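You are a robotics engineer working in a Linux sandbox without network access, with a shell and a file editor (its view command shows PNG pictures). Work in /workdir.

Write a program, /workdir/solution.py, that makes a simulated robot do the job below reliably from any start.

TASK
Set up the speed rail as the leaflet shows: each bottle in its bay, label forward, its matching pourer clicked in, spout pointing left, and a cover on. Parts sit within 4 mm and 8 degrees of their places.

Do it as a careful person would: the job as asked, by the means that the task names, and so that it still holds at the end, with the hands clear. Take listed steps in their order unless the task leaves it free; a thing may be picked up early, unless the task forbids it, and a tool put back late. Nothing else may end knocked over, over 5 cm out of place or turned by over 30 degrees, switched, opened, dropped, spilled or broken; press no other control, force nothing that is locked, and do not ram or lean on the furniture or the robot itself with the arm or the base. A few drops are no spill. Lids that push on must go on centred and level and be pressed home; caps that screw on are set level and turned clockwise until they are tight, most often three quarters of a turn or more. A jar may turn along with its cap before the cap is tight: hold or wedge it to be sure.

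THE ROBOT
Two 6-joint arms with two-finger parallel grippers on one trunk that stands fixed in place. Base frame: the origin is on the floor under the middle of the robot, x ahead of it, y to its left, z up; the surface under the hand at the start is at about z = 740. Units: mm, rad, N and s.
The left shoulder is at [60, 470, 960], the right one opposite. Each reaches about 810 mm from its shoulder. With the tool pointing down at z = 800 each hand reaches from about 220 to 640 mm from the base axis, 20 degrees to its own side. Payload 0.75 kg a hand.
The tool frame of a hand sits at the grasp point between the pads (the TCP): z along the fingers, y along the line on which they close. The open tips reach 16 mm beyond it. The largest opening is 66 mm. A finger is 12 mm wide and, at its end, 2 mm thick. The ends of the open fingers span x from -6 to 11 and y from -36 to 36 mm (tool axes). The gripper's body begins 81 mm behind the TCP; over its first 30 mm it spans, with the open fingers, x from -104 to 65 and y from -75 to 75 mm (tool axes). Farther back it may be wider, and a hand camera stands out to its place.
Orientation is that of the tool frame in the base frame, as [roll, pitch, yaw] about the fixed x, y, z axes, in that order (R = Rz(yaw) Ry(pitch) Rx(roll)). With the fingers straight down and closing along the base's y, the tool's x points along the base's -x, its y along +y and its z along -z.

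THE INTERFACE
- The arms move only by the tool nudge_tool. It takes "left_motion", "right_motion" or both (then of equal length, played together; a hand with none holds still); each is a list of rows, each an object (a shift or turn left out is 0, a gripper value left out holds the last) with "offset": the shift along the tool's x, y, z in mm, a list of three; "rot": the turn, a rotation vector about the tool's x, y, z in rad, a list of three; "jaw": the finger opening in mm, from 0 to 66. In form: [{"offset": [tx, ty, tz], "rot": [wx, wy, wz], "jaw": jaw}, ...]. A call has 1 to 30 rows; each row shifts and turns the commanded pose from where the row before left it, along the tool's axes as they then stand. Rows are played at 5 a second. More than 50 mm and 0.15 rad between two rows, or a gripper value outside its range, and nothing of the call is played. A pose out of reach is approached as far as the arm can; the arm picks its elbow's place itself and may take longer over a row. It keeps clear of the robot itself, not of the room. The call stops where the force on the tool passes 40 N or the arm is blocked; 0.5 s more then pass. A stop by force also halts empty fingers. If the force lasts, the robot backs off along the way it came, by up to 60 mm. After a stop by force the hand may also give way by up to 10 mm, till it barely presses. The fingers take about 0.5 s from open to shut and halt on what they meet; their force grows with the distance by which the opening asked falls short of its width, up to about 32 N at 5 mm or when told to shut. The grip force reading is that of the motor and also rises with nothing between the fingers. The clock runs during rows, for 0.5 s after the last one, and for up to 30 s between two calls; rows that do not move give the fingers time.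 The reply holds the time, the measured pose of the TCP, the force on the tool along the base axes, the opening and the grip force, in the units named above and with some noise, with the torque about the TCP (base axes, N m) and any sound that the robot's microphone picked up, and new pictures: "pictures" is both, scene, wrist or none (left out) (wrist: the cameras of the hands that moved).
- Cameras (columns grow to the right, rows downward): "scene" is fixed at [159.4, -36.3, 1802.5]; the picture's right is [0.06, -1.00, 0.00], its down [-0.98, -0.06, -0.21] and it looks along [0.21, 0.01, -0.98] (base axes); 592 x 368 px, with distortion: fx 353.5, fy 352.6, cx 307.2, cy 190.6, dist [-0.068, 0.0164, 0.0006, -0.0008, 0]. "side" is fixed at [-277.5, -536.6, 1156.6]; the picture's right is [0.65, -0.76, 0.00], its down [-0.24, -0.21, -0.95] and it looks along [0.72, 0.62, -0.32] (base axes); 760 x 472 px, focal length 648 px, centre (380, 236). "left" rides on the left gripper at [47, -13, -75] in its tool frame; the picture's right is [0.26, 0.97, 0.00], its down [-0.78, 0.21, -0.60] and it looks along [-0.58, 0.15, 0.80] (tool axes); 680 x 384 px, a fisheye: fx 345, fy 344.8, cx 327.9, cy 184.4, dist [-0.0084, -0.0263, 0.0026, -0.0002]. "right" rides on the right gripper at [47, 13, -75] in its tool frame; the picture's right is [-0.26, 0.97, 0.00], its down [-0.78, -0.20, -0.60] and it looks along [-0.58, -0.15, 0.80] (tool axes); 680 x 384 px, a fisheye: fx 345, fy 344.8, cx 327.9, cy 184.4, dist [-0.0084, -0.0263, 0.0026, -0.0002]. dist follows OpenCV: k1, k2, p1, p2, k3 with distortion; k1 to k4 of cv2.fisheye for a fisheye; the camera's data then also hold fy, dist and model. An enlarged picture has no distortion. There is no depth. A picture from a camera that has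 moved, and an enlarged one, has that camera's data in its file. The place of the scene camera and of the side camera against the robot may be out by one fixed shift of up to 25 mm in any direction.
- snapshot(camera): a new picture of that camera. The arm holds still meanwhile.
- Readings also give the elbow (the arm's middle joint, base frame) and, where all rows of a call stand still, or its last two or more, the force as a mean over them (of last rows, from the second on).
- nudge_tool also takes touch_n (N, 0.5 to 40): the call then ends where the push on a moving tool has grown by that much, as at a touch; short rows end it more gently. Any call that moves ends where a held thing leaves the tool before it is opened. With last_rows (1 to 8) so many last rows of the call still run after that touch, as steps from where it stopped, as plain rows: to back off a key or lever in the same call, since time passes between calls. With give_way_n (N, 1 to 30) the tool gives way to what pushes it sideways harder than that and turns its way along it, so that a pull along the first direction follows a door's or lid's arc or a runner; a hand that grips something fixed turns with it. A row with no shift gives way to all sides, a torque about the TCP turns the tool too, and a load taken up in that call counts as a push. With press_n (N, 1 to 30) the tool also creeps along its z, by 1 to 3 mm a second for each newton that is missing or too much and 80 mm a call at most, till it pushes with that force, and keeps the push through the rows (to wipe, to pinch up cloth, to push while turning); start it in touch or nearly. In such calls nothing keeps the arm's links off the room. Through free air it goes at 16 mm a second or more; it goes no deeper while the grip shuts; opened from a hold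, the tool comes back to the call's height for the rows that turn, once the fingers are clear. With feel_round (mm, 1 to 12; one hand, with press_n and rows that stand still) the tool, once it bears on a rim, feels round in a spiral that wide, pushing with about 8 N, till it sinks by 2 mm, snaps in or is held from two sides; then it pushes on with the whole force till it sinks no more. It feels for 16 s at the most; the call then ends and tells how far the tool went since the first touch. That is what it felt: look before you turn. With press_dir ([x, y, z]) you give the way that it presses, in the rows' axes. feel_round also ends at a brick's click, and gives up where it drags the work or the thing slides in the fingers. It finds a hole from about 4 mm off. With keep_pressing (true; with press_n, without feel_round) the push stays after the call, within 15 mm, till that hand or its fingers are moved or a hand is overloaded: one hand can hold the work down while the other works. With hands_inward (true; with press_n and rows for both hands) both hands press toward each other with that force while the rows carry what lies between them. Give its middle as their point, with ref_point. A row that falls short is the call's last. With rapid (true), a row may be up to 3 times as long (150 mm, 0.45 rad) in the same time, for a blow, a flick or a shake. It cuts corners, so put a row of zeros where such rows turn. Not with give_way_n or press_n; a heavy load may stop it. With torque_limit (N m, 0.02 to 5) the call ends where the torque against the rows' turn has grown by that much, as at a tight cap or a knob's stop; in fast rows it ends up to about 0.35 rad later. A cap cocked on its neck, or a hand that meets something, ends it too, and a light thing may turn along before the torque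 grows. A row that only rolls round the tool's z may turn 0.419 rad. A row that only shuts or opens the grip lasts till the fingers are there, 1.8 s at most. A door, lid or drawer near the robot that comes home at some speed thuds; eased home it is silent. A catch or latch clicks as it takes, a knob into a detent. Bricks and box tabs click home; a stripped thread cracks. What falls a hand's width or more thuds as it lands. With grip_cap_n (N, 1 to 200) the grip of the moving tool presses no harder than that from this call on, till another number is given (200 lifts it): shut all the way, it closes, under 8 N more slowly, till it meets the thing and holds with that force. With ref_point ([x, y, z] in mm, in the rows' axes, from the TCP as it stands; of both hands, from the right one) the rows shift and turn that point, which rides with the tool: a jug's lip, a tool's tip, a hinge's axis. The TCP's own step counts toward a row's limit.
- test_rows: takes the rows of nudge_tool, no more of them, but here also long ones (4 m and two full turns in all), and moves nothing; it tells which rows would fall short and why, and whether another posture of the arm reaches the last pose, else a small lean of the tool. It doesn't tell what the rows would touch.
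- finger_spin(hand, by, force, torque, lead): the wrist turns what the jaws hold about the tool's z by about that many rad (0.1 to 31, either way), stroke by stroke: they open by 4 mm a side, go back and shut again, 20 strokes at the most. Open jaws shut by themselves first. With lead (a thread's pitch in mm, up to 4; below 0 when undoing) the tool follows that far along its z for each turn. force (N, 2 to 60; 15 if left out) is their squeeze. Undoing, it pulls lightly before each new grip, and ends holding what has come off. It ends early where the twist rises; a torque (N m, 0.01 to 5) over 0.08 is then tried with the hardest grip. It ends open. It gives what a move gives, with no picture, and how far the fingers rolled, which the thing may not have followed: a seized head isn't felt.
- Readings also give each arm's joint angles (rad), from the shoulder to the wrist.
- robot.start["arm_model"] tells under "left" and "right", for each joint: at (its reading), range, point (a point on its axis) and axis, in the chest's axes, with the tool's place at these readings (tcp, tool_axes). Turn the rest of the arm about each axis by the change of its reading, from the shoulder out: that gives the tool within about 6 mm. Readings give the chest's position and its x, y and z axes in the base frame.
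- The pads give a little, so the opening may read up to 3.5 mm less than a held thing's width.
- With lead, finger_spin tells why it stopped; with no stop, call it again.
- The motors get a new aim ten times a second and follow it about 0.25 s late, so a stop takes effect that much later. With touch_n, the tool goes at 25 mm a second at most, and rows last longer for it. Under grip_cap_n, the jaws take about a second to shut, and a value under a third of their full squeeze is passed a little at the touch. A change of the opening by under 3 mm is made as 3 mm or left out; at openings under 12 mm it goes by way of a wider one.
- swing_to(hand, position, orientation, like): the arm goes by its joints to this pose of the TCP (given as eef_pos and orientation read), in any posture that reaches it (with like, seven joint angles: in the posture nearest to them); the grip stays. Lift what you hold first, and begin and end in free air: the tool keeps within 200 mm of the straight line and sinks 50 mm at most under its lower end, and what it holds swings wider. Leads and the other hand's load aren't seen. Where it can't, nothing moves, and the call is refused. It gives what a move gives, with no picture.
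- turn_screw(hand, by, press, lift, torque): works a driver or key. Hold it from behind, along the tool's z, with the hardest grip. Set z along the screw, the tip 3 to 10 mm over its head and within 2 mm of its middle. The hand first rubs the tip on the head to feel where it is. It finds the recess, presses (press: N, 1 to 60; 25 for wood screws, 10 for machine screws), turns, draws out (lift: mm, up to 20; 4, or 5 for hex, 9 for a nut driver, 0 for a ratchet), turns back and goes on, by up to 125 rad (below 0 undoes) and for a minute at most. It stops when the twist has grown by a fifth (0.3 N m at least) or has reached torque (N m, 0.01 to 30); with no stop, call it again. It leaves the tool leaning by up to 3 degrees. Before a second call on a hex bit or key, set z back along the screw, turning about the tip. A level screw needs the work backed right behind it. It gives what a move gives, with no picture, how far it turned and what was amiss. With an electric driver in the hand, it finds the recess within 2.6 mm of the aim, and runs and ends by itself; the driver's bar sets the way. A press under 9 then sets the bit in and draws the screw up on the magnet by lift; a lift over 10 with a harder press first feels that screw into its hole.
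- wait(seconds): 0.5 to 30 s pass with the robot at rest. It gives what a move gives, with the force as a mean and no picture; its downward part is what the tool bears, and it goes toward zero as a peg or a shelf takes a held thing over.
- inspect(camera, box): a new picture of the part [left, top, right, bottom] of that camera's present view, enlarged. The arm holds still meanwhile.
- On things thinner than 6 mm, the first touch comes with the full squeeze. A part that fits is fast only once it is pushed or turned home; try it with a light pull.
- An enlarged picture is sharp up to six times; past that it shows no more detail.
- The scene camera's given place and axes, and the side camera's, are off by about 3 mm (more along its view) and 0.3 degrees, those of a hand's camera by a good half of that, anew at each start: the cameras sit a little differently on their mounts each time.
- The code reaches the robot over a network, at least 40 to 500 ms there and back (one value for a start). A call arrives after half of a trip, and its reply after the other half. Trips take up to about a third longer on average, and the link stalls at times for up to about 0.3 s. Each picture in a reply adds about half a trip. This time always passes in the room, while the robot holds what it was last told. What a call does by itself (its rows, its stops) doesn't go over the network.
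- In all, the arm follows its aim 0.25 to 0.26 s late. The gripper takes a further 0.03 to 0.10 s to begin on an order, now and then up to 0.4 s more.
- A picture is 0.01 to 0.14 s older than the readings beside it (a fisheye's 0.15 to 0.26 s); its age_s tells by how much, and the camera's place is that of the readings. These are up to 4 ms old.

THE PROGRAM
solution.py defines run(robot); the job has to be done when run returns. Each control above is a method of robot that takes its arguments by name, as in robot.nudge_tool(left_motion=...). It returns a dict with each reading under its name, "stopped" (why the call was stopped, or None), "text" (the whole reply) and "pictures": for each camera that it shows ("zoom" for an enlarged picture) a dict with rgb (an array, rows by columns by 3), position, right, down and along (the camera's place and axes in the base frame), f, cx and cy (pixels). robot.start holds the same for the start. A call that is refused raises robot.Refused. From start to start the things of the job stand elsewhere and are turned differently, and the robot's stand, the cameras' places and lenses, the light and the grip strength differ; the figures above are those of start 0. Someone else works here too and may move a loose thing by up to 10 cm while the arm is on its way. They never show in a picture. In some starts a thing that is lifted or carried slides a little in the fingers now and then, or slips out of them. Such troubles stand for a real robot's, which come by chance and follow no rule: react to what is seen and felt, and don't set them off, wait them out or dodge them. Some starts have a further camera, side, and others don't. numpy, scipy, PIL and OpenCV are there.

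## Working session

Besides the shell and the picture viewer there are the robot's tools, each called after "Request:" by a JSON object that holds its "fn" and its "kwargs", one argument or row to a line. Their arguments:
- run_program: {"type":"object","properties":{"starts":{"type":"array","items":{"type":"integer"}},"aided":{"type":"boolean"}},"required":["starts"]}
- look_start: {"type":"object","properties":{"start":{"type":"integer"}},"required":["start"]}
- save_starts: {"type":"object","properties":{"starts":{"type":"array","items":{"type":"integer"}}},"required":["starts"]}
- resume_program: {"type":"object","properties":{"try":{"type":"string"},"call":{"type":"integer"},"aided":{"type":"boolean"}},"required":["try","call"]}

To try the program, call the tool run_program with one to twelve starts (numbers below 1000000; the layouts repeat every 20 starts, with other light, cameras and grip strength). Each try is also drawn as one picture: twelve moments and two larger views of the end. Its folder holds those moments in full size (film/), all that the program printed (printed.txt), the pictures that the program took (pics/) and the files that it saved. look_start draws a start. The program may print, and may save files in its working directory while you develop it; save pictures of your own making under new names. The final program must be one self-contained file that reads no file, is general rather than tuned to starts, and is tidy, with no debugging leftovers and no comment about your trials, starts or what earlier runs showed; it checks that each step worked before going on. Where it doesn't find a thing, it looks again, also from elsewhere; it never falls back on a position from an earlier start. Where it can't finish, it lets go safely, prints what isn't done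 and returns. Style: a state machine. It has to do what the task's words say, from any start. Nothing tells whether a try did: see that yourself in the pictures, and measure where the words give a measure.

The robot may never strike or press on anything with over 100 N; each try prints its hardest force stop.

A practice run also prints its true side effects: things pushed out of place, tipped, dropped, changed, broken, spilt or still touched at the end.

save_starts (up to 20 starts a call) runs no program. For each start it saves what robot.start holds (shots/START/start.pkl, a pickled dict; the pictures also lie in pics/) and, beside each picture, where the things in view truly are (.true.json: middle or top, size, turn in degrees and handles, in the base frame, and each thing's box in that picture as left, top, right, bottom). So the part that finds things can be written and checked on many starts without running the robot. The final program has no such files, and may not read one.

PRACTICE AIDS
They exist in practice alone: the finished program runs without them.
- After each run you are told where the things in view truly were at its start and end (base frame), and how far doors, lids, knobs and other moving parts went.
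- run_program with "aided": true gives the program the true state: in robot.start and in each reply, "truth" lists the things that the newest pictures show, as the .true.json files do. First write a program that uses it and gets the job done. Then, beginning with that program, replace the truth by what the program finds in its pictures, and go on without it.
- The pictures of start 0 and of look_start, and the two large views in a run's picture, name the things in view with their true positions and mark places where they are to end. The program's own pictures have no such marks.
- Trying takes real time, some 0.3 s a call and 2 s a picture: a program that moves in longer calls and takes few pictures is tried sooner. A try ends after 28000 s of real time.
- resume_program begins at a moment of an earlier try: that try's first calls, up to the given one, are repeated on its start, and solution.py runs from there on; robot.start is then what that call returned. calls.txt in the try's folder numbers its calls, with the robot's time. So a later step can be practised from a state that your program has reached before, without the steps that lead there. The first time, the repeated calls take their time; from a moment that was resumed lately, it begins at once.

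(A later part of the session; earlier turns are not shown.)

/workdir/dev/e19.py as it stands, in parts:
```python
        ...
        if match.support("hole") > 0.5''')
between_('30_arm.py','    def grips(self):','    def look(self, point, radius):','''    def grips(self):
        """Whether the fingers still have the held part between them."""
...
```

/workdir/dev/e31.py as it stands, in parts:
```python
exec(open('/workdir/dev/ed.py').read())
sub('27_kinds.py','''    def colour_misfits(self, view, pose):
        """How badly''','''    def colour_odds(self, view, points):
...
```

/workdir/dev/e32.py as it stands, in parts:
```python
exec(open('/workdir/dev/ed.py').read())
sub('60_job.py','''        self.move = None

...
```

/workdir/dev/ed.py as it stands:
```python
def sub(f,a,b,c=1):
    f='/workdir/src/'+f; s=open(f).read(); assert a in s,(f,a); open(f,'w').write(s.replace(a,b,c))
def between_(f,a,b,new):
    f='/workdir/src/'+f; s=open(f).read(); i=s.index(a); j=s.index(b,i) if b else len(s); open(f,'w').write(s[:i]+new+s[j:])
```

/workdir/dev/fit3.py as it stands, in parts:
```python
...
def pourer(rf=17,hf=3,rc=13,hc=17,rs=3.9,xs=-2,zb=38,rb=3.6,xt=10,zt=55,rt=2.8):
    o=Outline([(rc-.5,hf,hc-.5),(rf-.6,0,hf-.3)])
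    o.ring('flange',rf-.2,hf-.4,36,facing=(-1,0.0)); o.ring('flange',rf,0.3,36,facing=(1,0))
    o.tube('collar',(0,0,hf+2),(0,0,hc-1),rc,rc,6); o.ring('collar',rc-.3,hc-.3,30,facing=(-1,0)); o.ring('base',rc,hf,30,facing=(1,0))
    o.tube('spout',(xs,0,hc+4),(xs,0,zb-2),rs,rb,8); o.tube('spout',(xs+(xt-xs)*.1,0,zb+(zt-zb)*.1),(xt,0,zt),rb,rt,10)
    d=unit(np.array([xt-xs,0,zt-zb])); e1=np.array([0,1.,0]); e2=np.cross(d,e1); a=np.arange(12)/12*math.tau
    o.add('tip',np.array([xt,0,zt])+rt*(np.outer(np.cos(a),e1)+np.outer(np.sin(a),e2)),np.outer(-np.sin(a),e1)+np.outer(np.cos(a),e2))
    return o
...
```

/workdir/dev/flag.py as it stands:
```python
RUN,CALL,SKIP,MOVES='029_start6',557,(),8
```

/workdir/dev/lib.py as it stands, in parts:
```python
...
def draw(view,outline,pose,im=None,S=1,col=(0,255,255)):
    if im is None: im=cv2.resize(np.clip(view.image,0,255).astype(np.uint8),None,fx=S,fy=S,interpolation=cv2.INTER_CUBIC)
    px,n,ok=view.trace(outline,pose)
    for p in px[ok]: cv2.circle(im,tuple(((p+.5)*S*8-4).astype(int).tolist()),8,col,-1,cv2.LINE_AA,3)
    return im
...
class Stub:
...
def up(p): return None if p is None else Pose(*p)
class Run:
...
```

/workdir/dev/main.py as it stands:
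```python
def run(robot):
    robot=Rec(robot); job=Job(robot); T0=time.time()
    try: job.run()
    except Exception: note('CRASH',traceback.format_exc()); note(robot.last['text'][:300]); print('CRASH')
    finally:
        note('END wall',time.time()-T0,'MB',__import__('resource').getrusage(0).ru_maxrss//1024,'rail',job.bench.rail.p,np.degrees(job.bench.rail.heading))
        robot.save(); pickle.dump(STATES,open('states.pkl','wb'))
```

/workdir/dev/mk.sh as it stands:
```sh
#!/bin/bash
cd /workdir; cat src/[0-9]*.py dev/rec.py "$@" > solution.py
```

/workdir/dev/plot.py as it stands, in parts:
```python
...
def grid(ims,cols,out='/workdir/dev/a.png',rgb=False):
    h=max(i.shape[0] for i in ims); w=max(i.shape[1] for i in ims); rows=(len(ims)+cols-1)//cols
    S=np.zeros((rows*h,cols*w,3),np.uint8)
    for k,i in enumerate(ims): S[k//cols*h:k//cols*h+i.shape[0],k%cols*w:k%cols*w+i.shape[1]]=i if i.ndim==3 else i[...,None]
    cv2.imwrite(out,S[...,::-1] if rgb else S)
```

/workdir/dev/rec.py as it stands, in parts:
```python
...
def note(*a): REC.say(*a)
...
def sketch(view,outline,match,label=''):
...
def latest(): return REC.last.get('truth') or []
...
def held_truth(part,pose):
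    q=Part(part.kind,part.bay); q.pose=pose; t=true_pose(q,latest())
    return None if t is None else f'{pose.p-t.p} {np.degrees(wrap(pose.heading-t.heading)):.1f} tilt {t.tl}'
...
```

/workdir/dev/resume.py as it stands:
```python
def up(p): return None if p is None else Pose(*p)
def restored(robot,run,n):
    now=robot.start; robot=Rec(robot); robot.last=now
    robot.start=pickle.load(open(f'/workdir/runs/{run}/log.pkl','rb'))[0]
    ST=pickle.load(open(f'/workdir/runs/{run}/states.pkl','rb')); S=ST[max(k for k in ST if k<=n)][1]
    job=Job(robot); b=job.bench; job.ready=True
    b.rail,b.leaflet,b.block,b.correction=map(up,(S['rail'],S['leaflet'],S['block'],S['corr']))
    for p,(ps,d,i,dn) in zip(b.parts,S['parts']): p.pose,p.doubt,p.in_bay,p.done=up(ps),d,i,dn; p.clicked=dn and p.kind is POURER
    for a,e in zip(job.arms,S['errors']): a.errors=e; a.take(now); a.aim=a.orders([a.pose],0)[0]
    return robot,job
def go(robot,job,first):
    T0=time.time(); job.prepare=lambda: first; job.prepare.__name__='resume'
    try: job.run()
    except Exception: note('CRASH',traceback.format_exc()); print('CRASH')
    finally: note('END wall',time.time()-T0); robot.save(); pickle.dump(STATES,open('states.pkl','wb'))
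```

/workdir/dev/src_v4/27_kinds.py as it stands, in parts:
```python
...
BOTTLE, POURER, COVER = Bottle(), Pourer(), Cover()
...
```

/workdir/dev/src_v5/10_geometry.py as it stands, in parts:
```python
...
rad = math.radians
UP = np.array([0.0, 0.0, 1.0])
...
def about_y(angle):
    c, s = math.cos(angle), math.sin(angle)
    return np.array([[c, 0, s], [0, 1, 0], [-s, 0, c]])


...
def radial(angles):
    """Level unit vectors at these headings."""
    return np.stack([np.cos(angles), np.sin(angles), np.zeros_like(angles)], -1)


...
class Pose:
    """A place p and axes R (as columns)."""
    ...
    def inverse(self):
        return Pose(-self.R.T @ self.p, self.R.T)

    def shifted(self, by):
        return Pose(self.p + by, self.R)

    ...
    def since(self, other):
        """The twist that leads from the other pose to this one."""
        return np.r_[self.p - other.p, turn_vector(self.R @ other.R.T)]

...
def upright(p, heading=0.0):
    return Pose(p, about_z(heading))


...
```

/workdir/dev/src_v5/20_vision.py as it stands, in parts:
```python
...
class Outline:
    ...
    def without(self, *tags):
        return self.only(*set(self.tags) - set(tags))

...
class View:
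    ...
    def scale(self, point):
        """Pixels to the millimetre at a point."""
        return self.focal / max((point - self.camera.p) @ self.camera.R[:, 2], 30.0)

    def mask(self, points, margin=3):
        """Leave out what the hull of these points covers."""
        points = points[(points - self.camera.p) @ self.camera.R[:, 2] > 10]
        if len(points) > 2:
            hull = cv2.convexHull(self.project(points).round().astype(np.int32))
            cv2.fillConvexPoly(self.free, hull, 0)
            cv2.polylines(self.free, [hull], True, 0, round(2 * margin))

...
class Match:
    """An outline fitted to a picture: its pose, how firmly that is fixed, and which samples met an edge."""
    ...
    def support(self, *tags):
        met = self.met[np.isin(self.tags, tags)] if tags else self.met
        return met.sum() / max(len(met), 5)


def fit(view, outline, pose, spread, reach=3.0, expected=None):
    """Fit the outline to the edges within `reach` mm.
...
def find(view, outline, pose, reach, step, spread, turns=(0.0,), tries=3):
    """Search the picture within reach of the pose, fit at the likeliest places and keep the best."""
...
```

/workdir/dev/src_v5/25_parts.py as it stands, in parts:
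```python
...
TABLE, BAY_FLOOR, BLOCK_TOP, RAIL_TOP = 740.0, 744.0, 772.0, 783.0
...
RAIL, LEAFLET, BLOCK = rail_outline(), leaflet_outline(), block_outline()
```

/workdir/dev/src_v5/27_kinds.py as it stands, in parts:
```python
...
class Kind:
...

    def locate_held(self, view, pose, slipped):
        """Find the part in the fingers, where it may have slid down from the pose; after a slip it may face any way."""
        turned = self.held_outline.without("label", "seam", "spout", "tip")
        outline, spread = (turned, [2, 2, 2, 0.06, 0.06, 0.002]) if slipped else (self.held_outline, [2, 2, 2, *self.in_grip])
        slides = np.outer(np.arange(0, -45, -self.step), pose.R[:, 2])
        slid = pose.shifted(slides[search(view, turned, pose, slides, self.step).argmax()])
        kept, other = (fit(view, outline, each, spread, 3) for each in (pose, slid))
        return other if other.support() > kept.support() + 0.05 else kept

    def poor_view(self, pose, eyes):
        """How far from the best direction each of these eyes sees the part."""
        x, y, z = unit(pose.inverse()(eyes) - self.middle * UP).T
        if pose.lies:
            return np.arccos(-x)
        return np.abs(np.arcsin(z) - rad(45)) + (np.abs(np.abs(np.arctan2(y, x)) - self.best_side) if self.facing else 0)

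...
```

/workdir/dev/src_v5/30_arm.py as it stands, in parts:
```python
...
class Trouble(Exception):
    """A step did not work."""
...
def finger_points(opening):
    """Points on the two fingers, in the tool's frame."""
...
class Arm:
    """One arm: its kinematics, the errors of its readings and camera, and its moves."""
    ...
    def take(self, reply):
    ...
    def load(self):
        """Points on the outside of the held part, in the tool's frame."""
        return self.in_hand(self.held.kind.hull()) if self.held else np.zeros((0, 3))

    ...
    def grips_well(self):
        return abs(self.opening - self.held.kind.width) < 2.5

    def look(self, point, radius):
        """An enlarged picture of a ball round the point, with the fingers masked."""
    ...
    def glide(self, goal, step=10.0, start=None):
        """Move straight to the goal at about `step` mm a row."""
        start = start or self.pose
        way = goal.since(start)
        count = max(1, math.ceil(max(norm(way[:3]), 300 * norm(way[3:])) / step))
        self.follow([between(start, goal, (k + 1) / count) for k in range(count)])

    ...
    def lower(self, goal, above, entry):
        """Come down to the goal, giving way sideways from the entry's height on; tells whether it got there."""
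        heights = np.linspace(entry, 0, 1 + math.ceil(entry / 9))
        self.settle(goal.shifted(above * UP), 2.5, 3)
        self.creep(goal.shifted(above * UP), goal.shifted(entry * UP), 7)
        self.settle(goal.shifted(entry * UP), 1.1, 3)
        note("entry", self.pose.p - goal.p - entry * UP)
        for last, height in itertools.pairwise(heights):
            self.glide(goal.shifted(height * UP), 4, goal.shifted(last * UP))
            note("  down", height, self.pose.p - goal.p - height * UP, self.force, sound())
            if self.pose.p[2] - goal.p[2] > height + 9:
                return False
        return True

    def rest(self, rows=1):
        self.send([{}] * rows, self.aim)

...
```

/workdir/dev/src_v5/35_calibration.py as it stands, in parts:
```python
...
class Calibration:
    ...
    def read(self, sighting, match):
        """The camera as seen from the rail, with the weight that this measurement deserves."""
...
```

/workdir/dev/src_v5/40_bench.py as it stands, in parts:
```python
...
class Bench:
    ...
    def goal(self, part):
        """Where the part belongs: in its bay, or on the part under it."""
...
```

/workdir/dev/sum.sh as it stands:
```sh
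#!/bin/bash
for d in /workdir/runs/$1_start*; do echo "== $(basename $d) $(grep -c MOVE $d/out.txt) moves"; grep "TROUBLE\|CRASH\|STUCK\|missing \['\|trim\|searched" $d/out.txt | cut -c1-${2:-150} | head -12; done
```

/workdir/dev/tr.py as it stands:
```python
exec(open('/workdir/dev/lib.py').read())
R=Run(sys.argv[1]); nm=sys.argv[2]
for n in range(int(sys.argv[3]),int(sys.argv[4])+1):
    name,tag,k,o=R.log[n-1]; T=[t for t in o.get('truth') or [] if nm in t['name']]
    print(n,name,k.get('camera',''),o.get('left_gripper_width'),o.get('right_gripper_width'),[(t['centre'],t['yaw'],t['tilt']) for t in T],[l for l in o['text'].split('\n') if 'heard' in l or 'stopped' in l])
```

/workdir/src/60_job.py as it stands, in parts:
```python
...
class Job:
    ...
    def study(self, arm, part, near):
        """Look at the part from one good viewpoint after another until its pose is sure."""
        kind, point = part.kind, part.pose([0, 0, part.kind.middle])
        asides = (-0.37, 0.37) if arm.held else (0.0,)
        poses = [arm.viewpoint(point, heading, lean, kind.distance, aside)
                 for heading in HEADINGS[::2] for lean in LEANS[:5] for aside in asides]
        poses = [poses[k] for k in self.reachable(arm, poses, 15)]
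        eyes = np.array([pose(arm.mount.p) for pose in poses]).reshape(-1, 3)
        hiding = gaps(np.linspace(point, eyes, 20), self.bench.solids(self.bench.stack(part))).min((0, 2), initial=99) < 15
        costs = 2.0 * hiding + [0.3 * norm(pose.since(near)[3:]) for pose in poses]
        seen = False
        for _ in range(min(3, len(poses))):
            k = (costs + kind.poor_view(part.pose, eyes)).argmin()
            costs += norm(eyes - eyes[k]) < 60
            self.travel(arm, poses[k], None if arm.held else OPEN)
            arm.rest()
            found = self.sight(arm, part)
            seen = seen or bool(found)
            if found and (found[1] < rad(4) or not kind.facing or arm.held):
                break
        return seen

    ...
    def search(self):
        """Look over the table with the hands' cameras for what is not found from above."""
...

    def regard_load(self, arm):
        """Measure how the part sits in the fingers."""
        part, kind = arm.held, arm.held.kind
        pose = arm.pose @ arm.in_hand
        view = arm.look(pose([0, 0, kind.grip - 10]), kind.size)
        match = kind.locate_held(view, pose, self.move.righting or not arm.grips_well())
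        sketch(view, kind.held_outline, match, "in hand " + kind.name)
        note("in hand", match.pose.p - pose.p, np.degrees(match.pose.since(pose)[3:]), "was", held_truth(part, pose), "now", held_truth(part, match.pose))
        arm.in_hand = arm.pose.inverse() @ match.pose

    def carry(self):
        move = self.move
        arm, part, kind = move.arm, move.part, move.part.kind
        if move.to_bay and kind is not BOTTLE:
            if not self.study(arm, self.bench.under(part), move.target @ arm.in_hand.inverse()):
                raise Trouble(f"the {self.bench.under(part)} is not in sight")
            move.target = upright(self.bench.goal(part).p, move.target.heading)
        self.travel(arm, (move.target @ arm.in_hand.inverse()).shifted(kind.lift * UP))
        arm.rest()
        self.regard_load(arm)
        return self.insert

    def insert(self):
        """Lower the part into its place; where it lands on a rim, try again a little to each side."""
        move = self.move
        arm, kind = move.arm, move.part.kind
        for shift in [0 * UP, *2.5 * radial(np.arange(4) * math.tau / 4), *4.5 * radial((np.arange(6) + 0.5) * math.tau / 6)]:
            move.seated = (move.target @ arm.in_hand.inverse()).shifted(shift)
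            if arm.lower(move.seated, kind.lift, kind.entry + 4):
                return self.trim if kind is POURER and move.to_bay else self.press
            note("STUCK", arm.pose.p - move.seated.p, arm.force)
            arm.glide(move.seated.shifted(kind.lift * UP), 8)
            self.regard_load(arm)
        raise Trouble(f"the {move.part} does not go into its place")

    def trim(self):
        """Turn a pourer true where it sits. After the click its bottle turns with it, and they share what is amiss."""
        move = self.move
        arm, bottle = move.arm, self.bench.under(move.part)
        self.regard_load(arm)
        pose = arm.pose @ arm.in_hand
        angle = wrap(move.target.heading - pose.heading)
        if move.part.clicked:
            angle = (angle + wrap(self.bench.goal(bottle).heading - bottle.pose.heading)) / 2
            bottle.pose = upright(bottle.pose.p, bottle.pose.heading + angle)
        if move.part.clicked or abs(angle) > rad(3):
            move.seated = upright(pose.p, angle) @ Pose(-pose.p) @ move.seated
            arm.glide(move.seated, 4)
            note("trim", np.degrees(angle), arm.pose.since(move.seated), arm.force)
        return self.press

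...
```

```bash
cd /workdir; dev/sum.sh 036; cat dev/fin.py | head -30
```

```text
== 036_start40 26 moves
[955] TROUBLE pick the rum cover is not where it was  
== 036_start41 25 moves
[715] TROUBLE check the lime pourer does not sit right yet  
[741] trim 2.95 [ 0.99 -0.28 -0.03 -0.    0.   -0.01] [-1.9 -1.4  1.8]
== 036_start42 25 moves
[329] TROUBLE check the rum bottle does not sit right yet  
== 036_start43 17 moves
[654] STUCK [ 2.39 -1.95 23.24] [-3.3  6.2 18.8]
[664] STUCK [ 2.5  -3.63 24.16] [-1.5  3.4 24.5]
[676] STUCK [-5.67 -7.62 20.03] [-6.   4.2 28.4]
[685] STUCK [ 2.34 -2.86 24.14] [-2.8  5.4 25.1]
[696] STUCK [ 1.27 -4.87 25.65] [-3.1  4.8 24.2]
[705] STUCK [ 0.32 -2.05 27.22] [-5.1 10.5 30.7]
[715] STUCK [ 1.74 -4.77 28.05] [-4.1  8.8 33.3]
[726] STUCK [ 2.64 -3.69 27.19] [-2.7  7.3 27. ]
[735] STUCK [ 1.48 -3.62 26.68] [-0.5  5.4 27.7]
[744] STUCK [ 1.6  -3.45 26.31] [-4.1 10.2 29.3]
[753] STUCK [ 1.3  -3.42 26.06] [-1.9  6.6 28.5]
[755] TROUBLE insert the berry pourer does not go into its place  
== 036_start45 24 moves
[190] TROUBLE check the rum bottle does not sit right yet  
== 036_start47 28 moves
[138] TROUBLE check the lime bottle does not sit right yet  
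[261] TROUBLE pick stopped in row 7 (right hand): the held thing left the tool; the commanded pose is now the measured one  
[600] trim -3.8 [-0.05 -0.11  3.03  0.   -0.01  0.01] [12.8  9.6  2. ]
exec(open('/workdir/dev/lib.py').read())
def final(run):
    R=Run(run); T={}; covers=[]
    idx=[i for i,e in enumerate(R.log) if e[0]=='inspect' and e[2]['camera']=='scene' and e[3].get('truth')][-10:]
    for i in idx:
        for t in R.log[i][3]['truth']:
            if 'cover' in t['name']: covers.append(t)
            else: T[t['name']]=t
    B=np.array([T[f'{d} batch bottle']['centre'] for d in DRINKS],float)
    ST=pickle.load(open(R.dir+'/states.pkl','rb')); rail=up(ST[max(ST)][1]['rail'])
    G=rail(np.array([[0,85*(2-k),0] for k in range(5)])); E=(B-G)[:,:2]; c=E.mean(0)
    print(run,'offset',c)
    for k,(d,col) in enumerate(zip(DRINKS,('blue','red','green','yellow','purple'))):
        p=T[col+' pourer']; cv=min(covers,key=lambda t:norm(np.array(t['centre'][:2])-p['centre'][:2]))
        print(f"  {d:6s} bottle {E[k]-c} z{B[k,2]:.0f} yaw {T[d+' batch bottle']['yaw']}  pourer {np.array(p['centre'])-B[k]-[0,0,97]} yaw {p['yaw']}  cover {np.array(cv['centre'])-p['centre']-[0,0,17]} tilt {cv['tilt']}")
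if __name__=='__main__':
    for r in sys.argv[1:]: final(r)
```

```bash
cd /workdir; grep -n "MOVE" runs/036_start43/out.txt | tail -7 | cut -c1-170; awk -F'[][]' '$2>=615 && $2<=680' runs/036_start43/out.txt | grep -v "  see" | cut -c1-170 | head -50; cat dev/sk.py; python3 dev/tr.py 036_start43 "pourer block" 330 680 | tail -12
```

```text
112:[341] MOVE gin bottle right [30. 24.  0.] [ 585.35 -192.81  737.26] [255.17   4.04 740.  ] False
130:[390] MOVE gin bottle left [-10.    12.   -98.27] [254.66   6.1  742.  ] [463.19 301.95 744.  ] True
149:[438] MOVE gin pourer left [ 80.    12.   -32.74] [238.56 231.93 772.03] [463.42 302.33 904.3 ] True
173:[486] MOVE rum pourer left [-100.     12.     49.42] [235.52 127.88 772.06] [462.25 215.17 904.3 ] True
197:[536] MOVE syrup pourer left [-90.    24.    -0.81] [240.02 283.74 772.07] [460.47  47.54 904.3 ] True
220:[586] MOVE lime pourer left [ 60.    12.   -77.49] [241.59 335.88 772.04] [460.58 128.77 904.3 ] True
244:[632] MOVE berry pourer left [-180.   12.   30.] [237.08 179.85 772.05] [234.04 130.45 772.  ] False
[620] sight 1.0 lime pourer: [ 0.27 -8.67  1.39] 0±1
[620] CHECK lime pourer [-0.54 -0.51  1.39] 1.76 ([460.0, 137.0, 904.3], 91.0, 0)
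[632] missing []
[632] MOVE berry pourer left [-180.   12.   30.] [237.08 179.85 772.05] [234.04 130.45 772.  ] False
[635] sight 1.0 berry pourer: [ 0.19 -4.82 -1.24] -0±1
[640] at hold [-0.82  0.18 -0.37]
[641] grip 24.2 33.3 [-0.87  0.46 -0.59] berry pourer: [ 0.19 -5.82 -1.24] -0±1
[642] lifted 24.2 [-0.75 -0.63 42.97]
[645] in hand [-1.6  -1.45  0.28] [-0.48 -0.23  1.7 ] was [-0.79 -6.9  -0.99] -1.1 tilt 0 now [-2.39 -8.35 -0.71] 0.6 tilt 0
[652] entry [-0.07  1.31  0.51]
[653]   down 21.0 [ 3.01 -1.13  3.77] [ 0.2 -1.   3.6] 
[654]   down 14.0 [ 2.39 -1.95  9.24] [-3.3  6.2 18.8] 
[654] STUCK [ 2.39 -1.95 23.24] [-3.3  6.2 18.8]
[656] in hand [1.39 0.92 0.91] [ 0.37 -1.07 -2.92] was [-1.99 -8.3  -1.58] 0.9 tilt 1 now [-0.6  -7.38 -0.67] -2.0 tilt 1
[662] entry [-0.15 -0.05 -0.77]
[663]   down 21.0 [ 1.51 -2.21  3.18] [ 0.3 -0.3  8.4] 
[664]   down 14.0 [ 2.5  -3.63 10.16] [-1.5  3.4 24.5] 
[664] STUCK [ 2.5  -3.63 24.16] [-1.5  3.4 24.5]
[666] in hand [-1.5  -1.37 -0.79] [ 0.15 -0.42 -0.13] was [-0.12 -6.9  -0.2 ] -2.8 tilt 1 now [-1.62 -8.27 -0.99] -2.9 tilt 1
[673] entry [ 0.24 -0.21 -1.01]
[674]   down 21.0 [ 0.79 -0.66  2.39] [ 0.3  0.7 10.7] 
[675]   down 14.0 [ 0.22 -2.69  8.99] [-0.7  2.8 20.9] 
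[676]   down 7.0 [-5.67 -7.62 13.03] [-6.   4.2 28.4] 
[676] STUCK [-5.67 -7.62 20.03] [-6.   4.2 28.4]
[678] in hand [-0.31  0.65  2.26] [ 0.13  0.13 -5.13] was [ 0.29 -7.55 -0.85] -9.4 tilt 19 now [-0.03 -6.9   1.42] -14.5 tilt 19
import sys,glob,cv2,numpy as np
# usage: sk.py run first last [size] [cols]
run=sys.argv[1]; a,b=int(sys.argv[2]),int(sys.argv[3]); S=int(sys.argv[4]) if len(sys.argv)>4 else 380; C=int(sys.argv[5]) if len(sys.argv)>5 else 5
fs=[f for f in sorted(glob.glob(f'/workdir/runs/{run}/sk/*.jpg')) if a<=int(f.split('/')[-1][:4])<=b]
sys.path.insert(0,'/workdir/dev'); from plot import grid
def fitin(im): k=S/max(im.shape[:2]); return cv2.resize(im,None,fx=k,fy=k,interpolation=cv2.INTER_AREA)
grid([fitin(cv2.imread(f)) for f in fs],C); print(len(fs))
669 nudge_tool  24.2 66.0 [([234.0, 241.0, 756.0], -91.0, 0)] []
670 nudge_tool  24.2 66.0 [([234.0, 241.0, 756.0], -91.0, 0)] []
671 nudge_tool  24.2 66.0 [([234.0, 241.0, 756.0], -91.0, 0)] []
672 nudge_tool  24.2 66.0 [([234.0, 241.0, 756.0], -91.0, 0)] []
673 nudge_tool  24.2 66.0 [([234.0, 241.0, 756.0], -91.0, 0)] []
674 nudge_tool  24.2 66.0 [([234.0, 241.0, 756.0], -91.0, 0)] []
675 nudge_tool  24.2 66.0 [([234.0, 240.0, 756.0], -91.0, 0)] []
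676 nudge_tool  24.2 66.0 [([235.0, 240.0, 756.0], -91.0, 0)] []
677 nudge_tool  23.9 66.0 [([235.0, 241.0, 756.0], -91.0, 0)] []
678 inspect left None None [([235.0, 241.0, 756.0], -91.0, 0)] []
679 nudge_tool  23.9 66.0 [([235.0, 241.0, 756.0], -91.0, 0)] []
680 nudge_tool  23.9 66.0 [([235.0, 241.0, 756.0], -91.0, 0)] []
```

```bash
cd /workdir; grep -c STUCK runs/0[23]*/out.txt | grep -v ":0"; cat > dev/t34.py <<'E'
import glob,re,numpy as np,collections
np.set_printoptions(precision=1,suppress=True,linewidth=200)
D=collections.defaultdict(list)
for f in sorted(glob.glob('/workdir/runs/02[3-7]*/out.txt')+glob.glob('/workdir/runs/03[6-9]*/out.txt')):
    key=None
    for l in open(f):
        if 'MOVE' in l: w=l.split(); key=(w[3],w[-1]); 
        if '] entry' in l: cur=[]; D[key].append((f.split('/')[3],l.split()[0],cur))
        m=re.search(r'down ([\d.]+) \[(.*?)\] \[(.*?)\]',l)
        if m: cur.append([float(m[1])]+[float(x) for x in m[2].split()]+[float(x) for x in m[3].split()])
for k,v in D.items():
    n=max(len(c) for *_,c in v); ok=[(r,t,np.array(c)) for r,t,c in v if len(c)==n]; A=np.array([c for *_,c in ok])
    print(k,len(v),'complete',len(ok))
    for j in range(n): print('   h',A[0,j,0],'z err q5/50/95/99/max',np.quantile(A[:,j,3],[.05,.5,.95,.99,1]),'xy',np.quantile(np.hypot(A[:,j,1],A[:,j,2]),[.5,.95,1]),'Fz',np.quantile(A[:,j,6],[.05,.5,.95,1]))
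E
python3 dev/t34.py
```

```text
runs/024_start17/out.txt:1
runs/027_start46/out.txt:1
runs/036_start43/out.txt:66
('bottle', 'False') 78 complete 78
   h 34.4 z err q5/50/95/99/max [-1.2  0.5  2.9  4.5  5. ] xy [0.9 2.  2.7] Fz [-1.4  0.2  1.2  1.5]
   h 25.8 z err q5/50/95/99/max [-1.1  0.4  3.8  5.3  5.8] xy [1.1 2.1 2.8] Fz [-0.7  0.3  1.3  1.5]
   h 17.2 z err q5/50/95/99/max [-1.1  0.4  3.2  4.5  6.1] xy [1.2 2.5 3. ] Fz [-0.7  0.2  1.3  1.4]
   h 8.6 z err q5/50/95/99/max [-1.4  0.3  3.5  4.5  5.8] xy [1.2 2.2 3.3] Fz [-0.7  0.2  1.2  1.7]
   h 0.0 z err q5/50/95/99/max [-0.   1.   3.6  5.   5.9] xy [1.1 2.4 3.3] Fz [-0.4  2.   5.   6.9]
('bottle', 'True') 151 complete 150
   h 34.4 z err q5/50/95/99/max [-1.9  0.1  3.7  5.5  8.2] xy [0.8 1.9 2.7] Fz [-3.4  0.   1.2  1.8]
   h 25.8 z err q5/50/95/99/max [-1.3  0.1  2.9  3.5  5.3] xy [0.9 1.8 3.1] Fz [-1.3  0.1  1.2  1.6]
   h 17.2 z err q5/50/95/99/max [-1.5  0.3  2.9  4.6  4.7] xy [1.  2.  2.7] Fz [-0.9  0.2  1.2  1.6]
   h 8.6 z err q5/50/95/99/max [-1.4  0.4  3.3  4.4  5.3] xy [0.9 1.8 2.9] Fz [-0.8  0.3  1.1  1.6]
   h 0.0 z err q5/50/95/99/max [0.4 1.4 3.7 5.1 6.8] xy [1.  2.  3.3] Fz [-0.2  1.8  5.   6.8]
('pourer', 'True') 136 complete 136
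   h 21.0 z err q5/50/95/99/max [-2.1  0.5  3.8  4.8  5.2] xy [0.8 1.6 2.4] Fz [0.  3.  4.4 4.9]
   h 14.0 z err q5/50/95/99/max [-1.9  0.7  4.8  6.1  6.7] xy [0.7 1.5 2.1] Fz [0.6 3.5 4.7 5.3]
   h 7.0 z err q5/50/95/99/max [-1.6  0.9  4.1  5.9  6.2] xy [0.7 1.4 2.1] Fz [2.2 3.6 4.4 4.9]
   h 0.0 z err q5/50/95/99/max [1.7 2.5 4.5 5.5 5.5] xy [0.9 2.  2.4] Fz [ 3.   5.7 11.1 13.7]
('cover', 'True') 131 complete 131
   h 50.57 z err q5/50/95/99/max [-2.5  0.3  3.8  4.7  4.8] xy [0.7 1.6 2.9] Fz [1.1 3.2 4.3 4.9]
   h 42.14 z err q5/50/95/99/max [-2.3  0.5  4.5  5.2  5.9] xy [0.9 2.  3. ] Fz [1.1 3.3 4.3 4.6]
   h 33.71 z err q5/50/95/99/max [-2.2  0.6  3.8  5.   6.7] xy [1.1 2.  2.6] Fz [1.6 3.5 4.3 4.6]
   h 25.29 z err q5/50/95/99/max [-1.8  0.8  3.5  5.   6. ] xy [1.  2.  2.4] Fz [2.3 3.6 4.8 5.1]
   h 16.86 z err q5/50/95/99/max [-1.6  1.1  4.2  4.9  6.7] xy [0.9 2.  2.3] Fz [2.5 3.6 4.4 5. ]
   h 8.43 z err q5/50/95/99/max [-1.4  1.5  4.4  5.6  6.4] xy [0.7 2.1 2.9] Fz [2.4 3.7 5.9 9.8]
   h 0.0 z err q5/50/95/99/max [-0.4  1.2  4.2  6.8 10.8] xy [0.9 1.8 3.2] Fz [ 2.8  3.9  8.1 13.5]
('pourer', 'False') 77 complete 11
   h 21.0 z err q5/50/95/99/max [-1.1  0.1  2.2  3.2  3.5] xy [0.8 1.6 1.8] Fz [2.2 3.1 4.5 4.7]
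   h 14.0 z err q5/50/95/99/max [-2.1 -0.3  1.   1.2  1.3] xy [1.3 2.1 2.8] Fz [3.2 3.5 3.8 4.1]
   h 7.0 z err q5/50/95/99/max [-2.   0.   1.9  3.1  3.4] xy [0.9 2.3 2.7] Fz [2.4 3.2 4.3 4.4]
   h 0.0 z err q5/50/95/99/max [0.3 0.7 2.7 2.9 2.9] xy [0.9 2.1 2.5] Fz [3.9 8.2 9.4 9.6]
('cover', 'False') 1 complete 1
   h 50.57 z err q5/50/95/99/max [0.8 0.8 0.8 0.8 0.8] xy [0.8 0.8 0.8] Fz [3.7 3.7 3.7 3.7]
   h 42.14 z err q5/50/95/99/max [1.1 1.1 1.1 1.1 1.1] xy [1. 1. 1.] Fz [3.3 3.3 3.3 3.3]
   h 33.71 z err q5/50/95/99/max [1. 1. 1. 1. 1.] xy [0.6 0.6 0.6] Fz [3.2 3.2 3.2 3.2]
   h 25.29 z err q5/50/95/99/max [0.6 0.6 0.6 0.6 0.6] xy [0.6 0.6 0.6] Fz [3.4 3.4 3.4 3.4]
   h 16.86 z err q5/50/95/99/max [1.2 1.2 1.2 1.2 1.2] xy [0.4 0.4 0.4] Fz [3.3 3.3 3.3 3.3]
   h 8.43 z err q5/50/95/99/max [1.7 1.7 1.7 1.7 1.7] xy [0.5 0.5 0.5] Fz [3.1 3.1 3.1 3.1]
   h 0.0 z err q5/50/95/99/max [1.2 1.2 1.2 1.2 1.2] xy [0.4 0.4 0.4] Fz [3.2 3.2 3.2 3.2]
None 1 complete 1
   h 21.0 z err q5/50/95/99/max [0.5 0.5 0.5 0.5 0.5] xy [0.2 0.2 0.2] Fz [2.7 2.7 2.7 2.7]
   h 14.0 z err q5/50/95/99/max [0.1 0.1 0.1 0.1 0.1] xy [0.8 0.8 0.8] Fz [3.8 3.8 3.8 3.8]
   h 7.0 z err q5/50/95/99/max [-0.3 -0.3 -0.3 -0.3 -0.3] xy [0.9 0.9 0.9] Fz [3.2 3.2 3.2 3.2]
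   h 0.0 z err q5/50/95/99/max [1.1 1.1 1.1 1.1 1.1] xy [0.9 0.9 0.9] Fz [9.1 9.1 9.1 9.1]
```

```bash
cd /workdir; cat > dev/e33.py <<'E'
exec(open('/workdir/dev/ed.py').read())
sub('30_arm.py','''        heights = np.linspace(entry, 0, 1 + math.ceil(entry / 9))
''','''        heights = np.linspace(entry, 0, 8)
''')
sub('30_arm.py','''            if self.pose.p[2] - goal.p[2] > height + 9:
''','''            if self.pose.p[2] - goal.p[2] > height + 9 or self.force[2] > 10 and height > entry / 4:
''')
between_('27_kinds.py','    def locate_held(','    def poor_view','''    def locate_held(self, view, pose, slipped, swivelled):
        """Find the part in the fingers, where it may have slid down from the pose or taken one of the swivelled poses.

        After a slip it may face any way.
        """
        turned = self.held_outline.without("label", "seam", "spout", "tip")
        outline, spread = (turned, [2, 2, 2, 0.06, 0.06, 0.002]) if slipped else (self.held_outline, [2, 2, 2, *self.in_grip])
        slides = np.outer(np.arange(0, -45, -self.step), pose.R[:, 2])
        slid = pose.shifted(slides[search(view, turned, pose, slides, self.step).argmax()])
        kept, *others = (fit(view, outline, each, spread, 3) for each in (pose, slid, *swivelled))
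        other = max(others, key=Match.support)
        return other if other.support() > kept.support() + 0.05 else kept

''')
between_('60_job.py','    def regard_load(','    def carry','''    def regard_load(self, arm, pushed=False):
        """Measure how the part sits in the fingers; a push may have swivelled it between the pads."""
        part, kind = arm.held, arm.held.kind
        pose, pad = arm.pose @ arm.in_hand, Pose(kind.pad)
        swivelled = [arm.pose @ Pose(pad.p, about_y(rad(angle))) @ pad.inverse() @ arm.in_hand for angle in range(-25, 26, 5) if pushed]
        view = arm.look(pose([0, 0, kind.grip - 10]), kind.size)
        match = kind.locate_held(view, pose, self.move.righting or not arm.grips_well(), swivelled)
        sketch(view, kind.held_outline, match, "in hand " + kind.name)
        note("in hand", match.pose.p - pose.p, np.degrees(match.pose.since(pose)[3:]), "was", held_truth(part, pose), "now", held_truth(part, match.pose))
        arm.in_hand = arm.pose.inverse() @ match.pose

    def regard_block(self, arm):
        """Measure where the block is, and with it the hole under the held pourer."""
        move, block = self.move, self.bench.block
        view = arm.look(move.target.p, 95)
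        view.mask(arm.pose(arm.load()))
        match = find(view, BLOCK, block, 12, 1.5, [10, 10, 3, 0.005, 0.005, 0.05], np.radians([-4, -2, 0, 2, 4]))
        sketch(view, BLOCK, match, "block")
        if match.support("side") > 0.4 and match.support("seat") > 0.2:
            move.target = upright(match.pose(block.inverse()(move.target.p) * [0, 1, 0]), move.target.heading)
            self.bench.block = upright([*match.pose.p[:2], BLOCK_TOP], match.pose.heading)
        note("block", match.pose.p - block.p, hole_truth(move.target.p))

''')
between_('60_job.py','        for shift in [0 * UP','    def trim','''        for tries, shift in enumerate([0 * UP, *2.5 * radial(np.arange(4) * math.tau / 4), *4.5 * radial((np.arange(6) + 0.5) * math.tau / 6)]):
            self.regard_load(arm, tries > 0)
            if kind is POURER and not move.to_bay and not move.target.lies:
                self.regard_block(arm)
            move.seated = (move.target @ arm.in_hand.inverse()).shifted(shift)
            if arm.lower(move.seated, kind.lift, kind.entry + 4):
                return self.trim if kind is POURER and move.to_bay else self.press
            note("STUCK", arm.pose.p - move.seated.p, arm.force)
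            arm.glide(move.seated.shifted(kind.lift * UP), 8)
        raise Trouble(f"the {move.part} does not go into its place")

''')
sub('60_job.py','''        arm.rest()
        self.regard_load(arm)
        return self.insert''','''        arm.rest()
        return self.insert''')
sub('60_job.py','''        arm.rest()
        self.regard_load(arm)
        for end in''','''        arm.rest()
        self.regard_load(arm, True)
        for end in''')
E
python3 dev/e33.py
cat >> dev/rec.py <<'E'
def hole_truth(p):
    t=[t for t in latest() if t['name']=='pourer block']
    if not t: return None
    t=t[0]; H=np.array(t['centre'])+[0,0,16]+np.arange(-2,3)[:,None]*52*radial(np.array(rad(t['yaw'])))
    return min(p-H,key=norm)
E
cat > dev/t35.py <<'E'
exec(open('/workdir/dev/lib.py').read())
R=Run('036_start43'); ST=pickle.load(open(R.dir+'/states.pkl','rb')); S=ST[632][1]
prev=None; ims=[]
for n,label,cam,ps in R.extra:
    if label.startswith('in hand') and n in (645,656,666,678,687,698):
        a=Arm(Stub(R.start),'left'); a.errors=S['errors'][0]; k=n-1
        while R.log[k][0]=='inspect': k-=1
        a.take(R.log[k][3]); v=R.view(n); v.camera=up(cam)
        for f in finger_points(a.opening): v.mask(a.pose(f),1.5*v.scale(a.pose.p))
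        if prev is None or n<=678: ih=prev or a.pose.inverse()@up(ps)
        pose=a.pose@ih; pad=Pose(POURER.pad)
        sw=[a.pose@Pose(pad.p,about_y(rad(x)))@pad.inverse()@ih for x in range(-25,26,5)]
        print(n,[round(fit(v,POURER.outline,p,[2,2,2,*POURER.in_grip],3).support(),2) for p in sw])
        m=POURER.locate_held(v,pose,False,sw); t=[t for t in R.log[n-1][3]['truth'] if t['name']=='purple pourer']
        print('  tilt',np.degrees(m.pose.tilt),m.support(),t and t[0]['tilt']); prev=a.pose.inverse()@up(ps)
        ims.append(cv2.resize(draw(v,POURER.outline,m.pose),(300,300))[...,::-1])
grid(ims,6)
E
python3 dev/t35.py
```

```text
645 [np.float64(0.23), np.float64(0.24), np.float64(0.31), np.float64(0.39), np.float64(0.53), np.float64(0.56), np.float64(0.52), np.float64(0.45), np.float64(0.4), np.float64(0.34), np.float64(0.36)]
  tilt 0.7557810347921448 0.5570651334743699 0
656 [np.float64(0.2), np.float64(0.27), np.float64(0.27), np.float64(0.38), np.float64(0.42), np.float64(0.56), np.float64(0.55), np.float64(0.37), np.float64(0.4), np.float64(0.32), np.float64(0.36)]
  tilt 1.7081882718340742 0.5563091374916529 1
666 [np.float64(0.28), np.float64(0.27), np.float64(0.28), np.float64(0.37), np.float64(0.48), np.float64(0.57), np.float64(0.54), np.float64(0.35), np.float64(0.34), np.float64(0.38), np.float64(0.35)]
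  tilt 0.7138263092014365 0.5730261815300879 1
678 [np.float64(0.17), np.float64(0.21), np.float64(0.28), np.float64(0.29), np.float64(0.29), np.float64(0.35), np.float64(0.38), np.float64(0.46), np.float64(0.49), np.float64(0.56), np.float64(0.57)]
  tilt 24.319758904574005 0.5700943674516256 19
687 [np.float64(0.2), np.float64(0.2), np.float64(0.26), np.float64(0.31), np.float64(0.32), np.float64(0.33), np.float64(0.44), np.float64(0.47), np.float64(0.57), np.float64(0.56), np.float64(0.62)]
  tilt 25.50731700324037 0.619030820521836 22
698 [np.float64(0.19), np.float64(0.22), np.float64(0.29), np.float64(0.28), np.float64(0.31), np.float64(0.32), np.float64(0.39), np.float64(0.46), np.float64(0.59), np.float64(0.75), np.float64(0.72)]
  tilt 20.3128478757905 0.7474430031338417 21
```

View /workdir/dev/a.png

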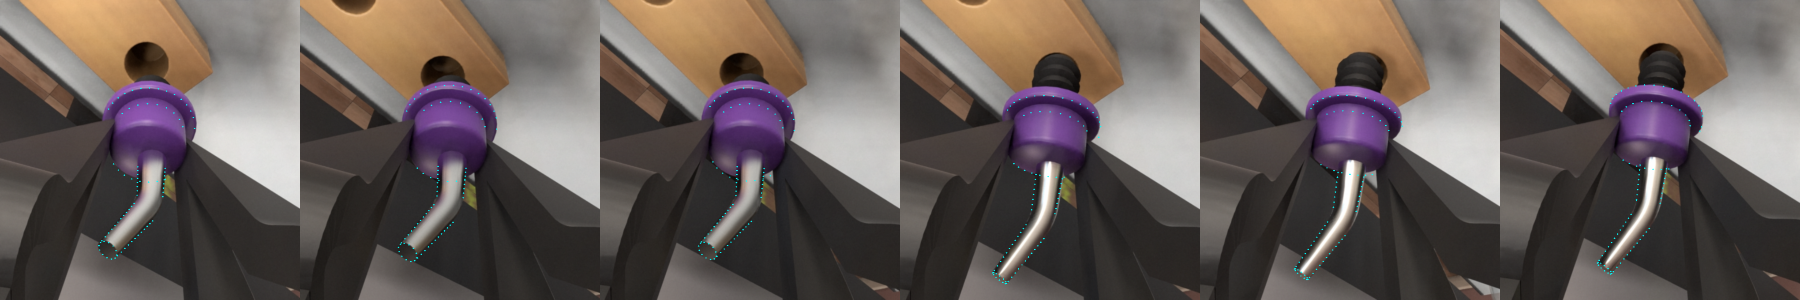

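```bash
cd /workdir; cat > dev/main_r3.py <<'E'
def run(robot):
    robot,job=restored(robot,RUN,CALL)
    _choose=job.choose; N=[0]
    def choose():
        if N[0]>=MOVES: return None
        s=_choose(); N[0]+= s==job.pick; return s
    job.choose=choose
    go(robot,job,job.choose)
E
echo "RUN,CALL,MOVES='036_start43',632,3" > dev/flag.py; dev/mk.sh dev/flag.py dev/resume.py dev/main_r3.py; python3 -c "import solution"
```

```text
(no output)
```

Request:
{"fn": "resume_program", "kwargs": {
  "try": "036_start43",
  "call": 632,
  "aided": true
}}

```text
start 43: the program ran to its end; ended at 951 s after 149 calls; force stops 0; side effects: none; picture: runs/037_start43/film.png
truly, at the start (base frame, mm): gin batch bottle middle [587.0, -181.0, 820.0], turned 8.0 degrees; dust cover middle [327.0, 191.0, 771.0], turned 56.0 degrees; rum batch bottle middle [372.0, 402.0, 820.0], turned 91.0 degrees; dust cover middle [366.0, -89.0, 771.0], turned -130.0 degrees; lime batch bottle middle [442.0, -144.0, 820.0], turned 62.0 degrees; dust cover middle [365.0, -177.0, 771.0], turned 65.0 degrees; syrup batch bottle middle [484.0, 424.0, 820.0], turned -34.0 degrees; dust cover middle [228.0, -120.0, 771.0], turned 100.0 degrees; berry batch bottle middle [357.0, 500.0, 820.0], turned -55.0 degrees; dust cover middle [237.0, -195.0, 771.0], turned 67.0 degrees; blue pourer middle [236.0, 238.0, 789.0], turned -61.0 degrees; red pourer middle [234.0, 134.0, 789.0], turned -141.0 degrees; green pourer middle [238.0, 342.0, 789.0], turned -16.0 degrees; yellow pourer middle [237.0, 290.0, 789.0], turned -91.0 degrees; purple pourer middle [235.0, 186.0, 789.0], turned -111.0 degrees; pourer block middle [236.0, 238.0, 756.0], turned -91.0 degrees
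truly, at the end (base frame, mm): gin batch bottle middle [461.0, 312.0, 824.0], turned -91.0 degrees; dust cover middle [327.0, 191.0, 771.0], turned 56.0 degrees; rum batch bottle middle [461.0, 224.0, 824.0], turned -90.0 degrees; dust cover middle [366.0, -89.0, 771.0], turned -130.0 degrees; lime batch bottle middle [459.0, 137.0, 824.0], turned -87.0 degrees; dust cover middle [365.0, -177.0, 771.0], turned 65.0 degrees; syrup batch bottle middle [462.0, 56.0, 824.0], turned -90.0 degrees; dust cover middle [459.0, 138.0, 938.0], turned 168.0 degrees; berry batch bottle middle [461.0, -28.0, 824.0], turned -90.0 degrees; dust cover middle [237.0, -195.0, 771.0], turned 67.0 degrees; blue pourer middle [461.0, 312.0, 921.0], turned -89.0 degrees; red pourer middle [461.0, 224.0, 921.0], turned -90.0 degrees; green pourer middle [459.0, 137.0, 921.0], turned -89.0 degrees; yellow pourer middle [462.0, 56.0, 921.0], turned -90.0 degrees; purple pourer middle [461.0, -28.0, 921.0], turned -90.0 degrees; ice strainer middle [250.0, 750.0, 765.0], turned 90.0 degrees
truly, parts that move: light switch rocker turns from -7 (shut) to 7 (open) degrees: 7 at the start, 7 to 7 on the way, 7 at the end
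Not done: the gin cover.
Not done: the syrup cover.
Not done: the berry cover.
Not done: the rum cover.
```

```bash
cd /workdir; grep -v "  press\|missing \[\]" runs/037_start43/out.txt | cut -c1-170 | head -60
```

```text
[0] MOVE berry pourer left [-180.   12.   30.] [237.08 179.85 772.05] [234.04 130.45 772.  ] False
[4]   see pourer 1 flange0.95 collar0.65 spout0.78 tip0.89
[4] sight 1.0 berry pourer: [ 0.25 -5.16 -0.64] 0±1
[9] at hold [ 0.58 -0.68  0.92]
[10] grip 24.2 32.9 [ 0.37 -0.63  0.62] berry pourer: [ 0.25 -5.16 -0.64] 0±1
[11] lifted 24.2 [-0.14  0.1  43.22]
[14]   see in hand pourer flange0.95 collar0.74 spout0.71 tip0.87
[14] in hand [0.31 0.8  0.98] [-0.06 -0.27 -1.35] was [-0.18 -6.72 -0.65] 0.3 tilt 1 now [ 0.12 -5.92  0.33] -1.1 tilt 1
[15]   see block side0.86 seat0.41
[15] block [-0.92  0.98  1.47] [ 0.93 -5.56  1.35]
[19] entry [-1.01  0.25  0.46]
[20]   down 24.0 [-0.56 -0.5   0.87] [-0.3  0.   3. ] 
[21]   down 20.0 [0.03 0.06 1.16] [ 0.9 -0.7  2.9] 
[22]   down 16.0 [0.59 0.07 1.68] [-0.4  0.4  2.8] 
[23]   down 12.0 [ 0.9  -0.36  1.43] [ 0.6 -0.2  4. ] 
[24]   down 8.0 [1.03 0.17 0.43] [ 1.  -1.5  4. ] 
[25]   down 4.0 [ 1.16 -0.06  1.55] [0.  0.  2.8] 
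[26]   down 0.0 [ 1.21 -0.26  1.45] [ 0.6 -1.1  3.3] 
[35]   see pourer 1 flange0.91 collar0.70 spout0.87 tip0.87
[35] sight 1.0 berry pourer: [ 0.54 -5.46  0.01] 0±1
[47] MOVE berry pourer right [ 90.    24.   -12.08] [232.54 132.54 772.31] [459.89 -39.3  904.3 ] True
[51]   see pourer 1 flange0.89 collar0.73 spout0.89 tip0.62
[51] sight 1.0 berry pourer: [ 0.04 -5.08 -0.5 ] 1±1
[56] at hold [1.03 0.47 0.65]
[57] grip 23.9 33.7 [1.02 0.74 0.45] berry pourer: [-1.96 -5.08 -0.5 ] 2±1
[58] lifted 23.9 [-0.13 -1.48 41.29]
[61]   see bottle 2 body0.97 shoulder0.40 level0.80 drink0.82 label0.94 seam0.79
[61] sight 1.84 berry bottle: [ 0.46 -7.9  -0.68] -1±2
[64]   see in hand pourer flange0.86 collar0.55 spout0.83 tip0.29
[64] in hand [-0.2   0.99  1.99] [-0.05 -0.22 -0.95] was [ -0.2  -10.76  -2.31] 1.3 tilt 0 now [-0.4  -9.77 -0.31] 0.3 tilt 0
[69] entry [ 0.02 -0.53 -1.69]
[70]   down 24.0 [ 0.24  0.06 -0.01] [13.9 11.4  0.8] 
[71]   down 20.0 [-0.15  0.95  0.63] [11.2 10.2  1.5] 
[72]   down 16.0 [-1.34  0.75 -0.58] [7.6 6.1 1.6] 
[73]   down 12.0 [-1.07  0.69  0.28] [-1.2 -0.6  2.1] 
[74]   down 8.0 [-1.17  1.05  1.25] [-0.6 -1.1  2.7] 
[75]   down 4.0 [-1.66  1.33  1.41] [0.7 0.9 3.9] 
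[76]   down 0.0 [-1.39  0.01  1.47] [1.8 1.7 3.2] 
[77]   see in hand pourer flange0.90 collar0.59 spout0.87 tip0.55
[77] in hand [-0.07  0.06  0.18] [ 0.02 -0.07 -0.69] was [-0.94 -8.8  -0.52] -0.3 tilt 0 now [-1.01 -8.73 -0.34] -1.0 tilt 0
[89]   see pourer 1 flange0.84 collar0.81 spout0.93 tip0.83
[89] sight 1.0 berry pourer: [ -0.08 -10.33  -0.02] -1±1
[89] CHECK berry pourer [-0.54 -0.43 -0.02] -0.55 ([461.0, -28.0, 904.3], 90.0, 0)
[100] MOVE lime cover left [-130.     34.     69.42] [ 226.67 -125.6   739.97] [460.27 128.33 907.5 ] True
[104]   see cover 180 band0.98 wall0.74 top0.48
[104] sight 180.0 lime cover: [-5.19 -6.08 -2.61] 0±180
[109] at hold [-1.13  0.07 -0.21]
[110] grip 29.8 15.5 [-0.03 -2.62  0.67] lime cover: [-4.19 -6.08 -2.61] 0±180
[111] lifted 29.8 [-1.87 -0.48 69.8 ]
[114]   see pourer 1 flange0.87 collar0.69 spout0.82 tip0.98
[114] sight 1.0 lime pourer: [ 0.27 -8.49  0.92] 1±1
[117]   see in hand cover band0.93 back0.81
[117] in hand [-0.65  0.13  1.31] [ 0.01  0.04 -0.  ] was [ 0.96 -9.99 -1.61] -99.1 tilt 0 now [ 0.31 -9.86 -0.29] -99.1 tilt 0
[120] entry [0.83 0.12 0.71]
[121]   down 50.57 [-1.39 -2.41  0.84] [ 0.3 -1.   3.7] 
[122]   down 42.14 [-0.47 -1.21  2.26] [ 0.5 -0.9  3.4] 
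[123]   down 33.71 [-0.92 -2.07  1.09] [ 0.1 -1.2  3.3] 
[124]   down 25.29 [-0.33 -0.83  2.33] [0.8 0.  3.8] 
[125]   down 16.86 [-0.15  0.07  1.95] [ 0.7 -0.8  3. ] 
[126]   down 8.43 [-0.67 -1.06  2.72] [ 0.6 -0.6  4.4] 
```

```bash
cd /workdir; dev/mk.sh dev/main.py; python3 -c "import solution"
```

```text
(no output)
```

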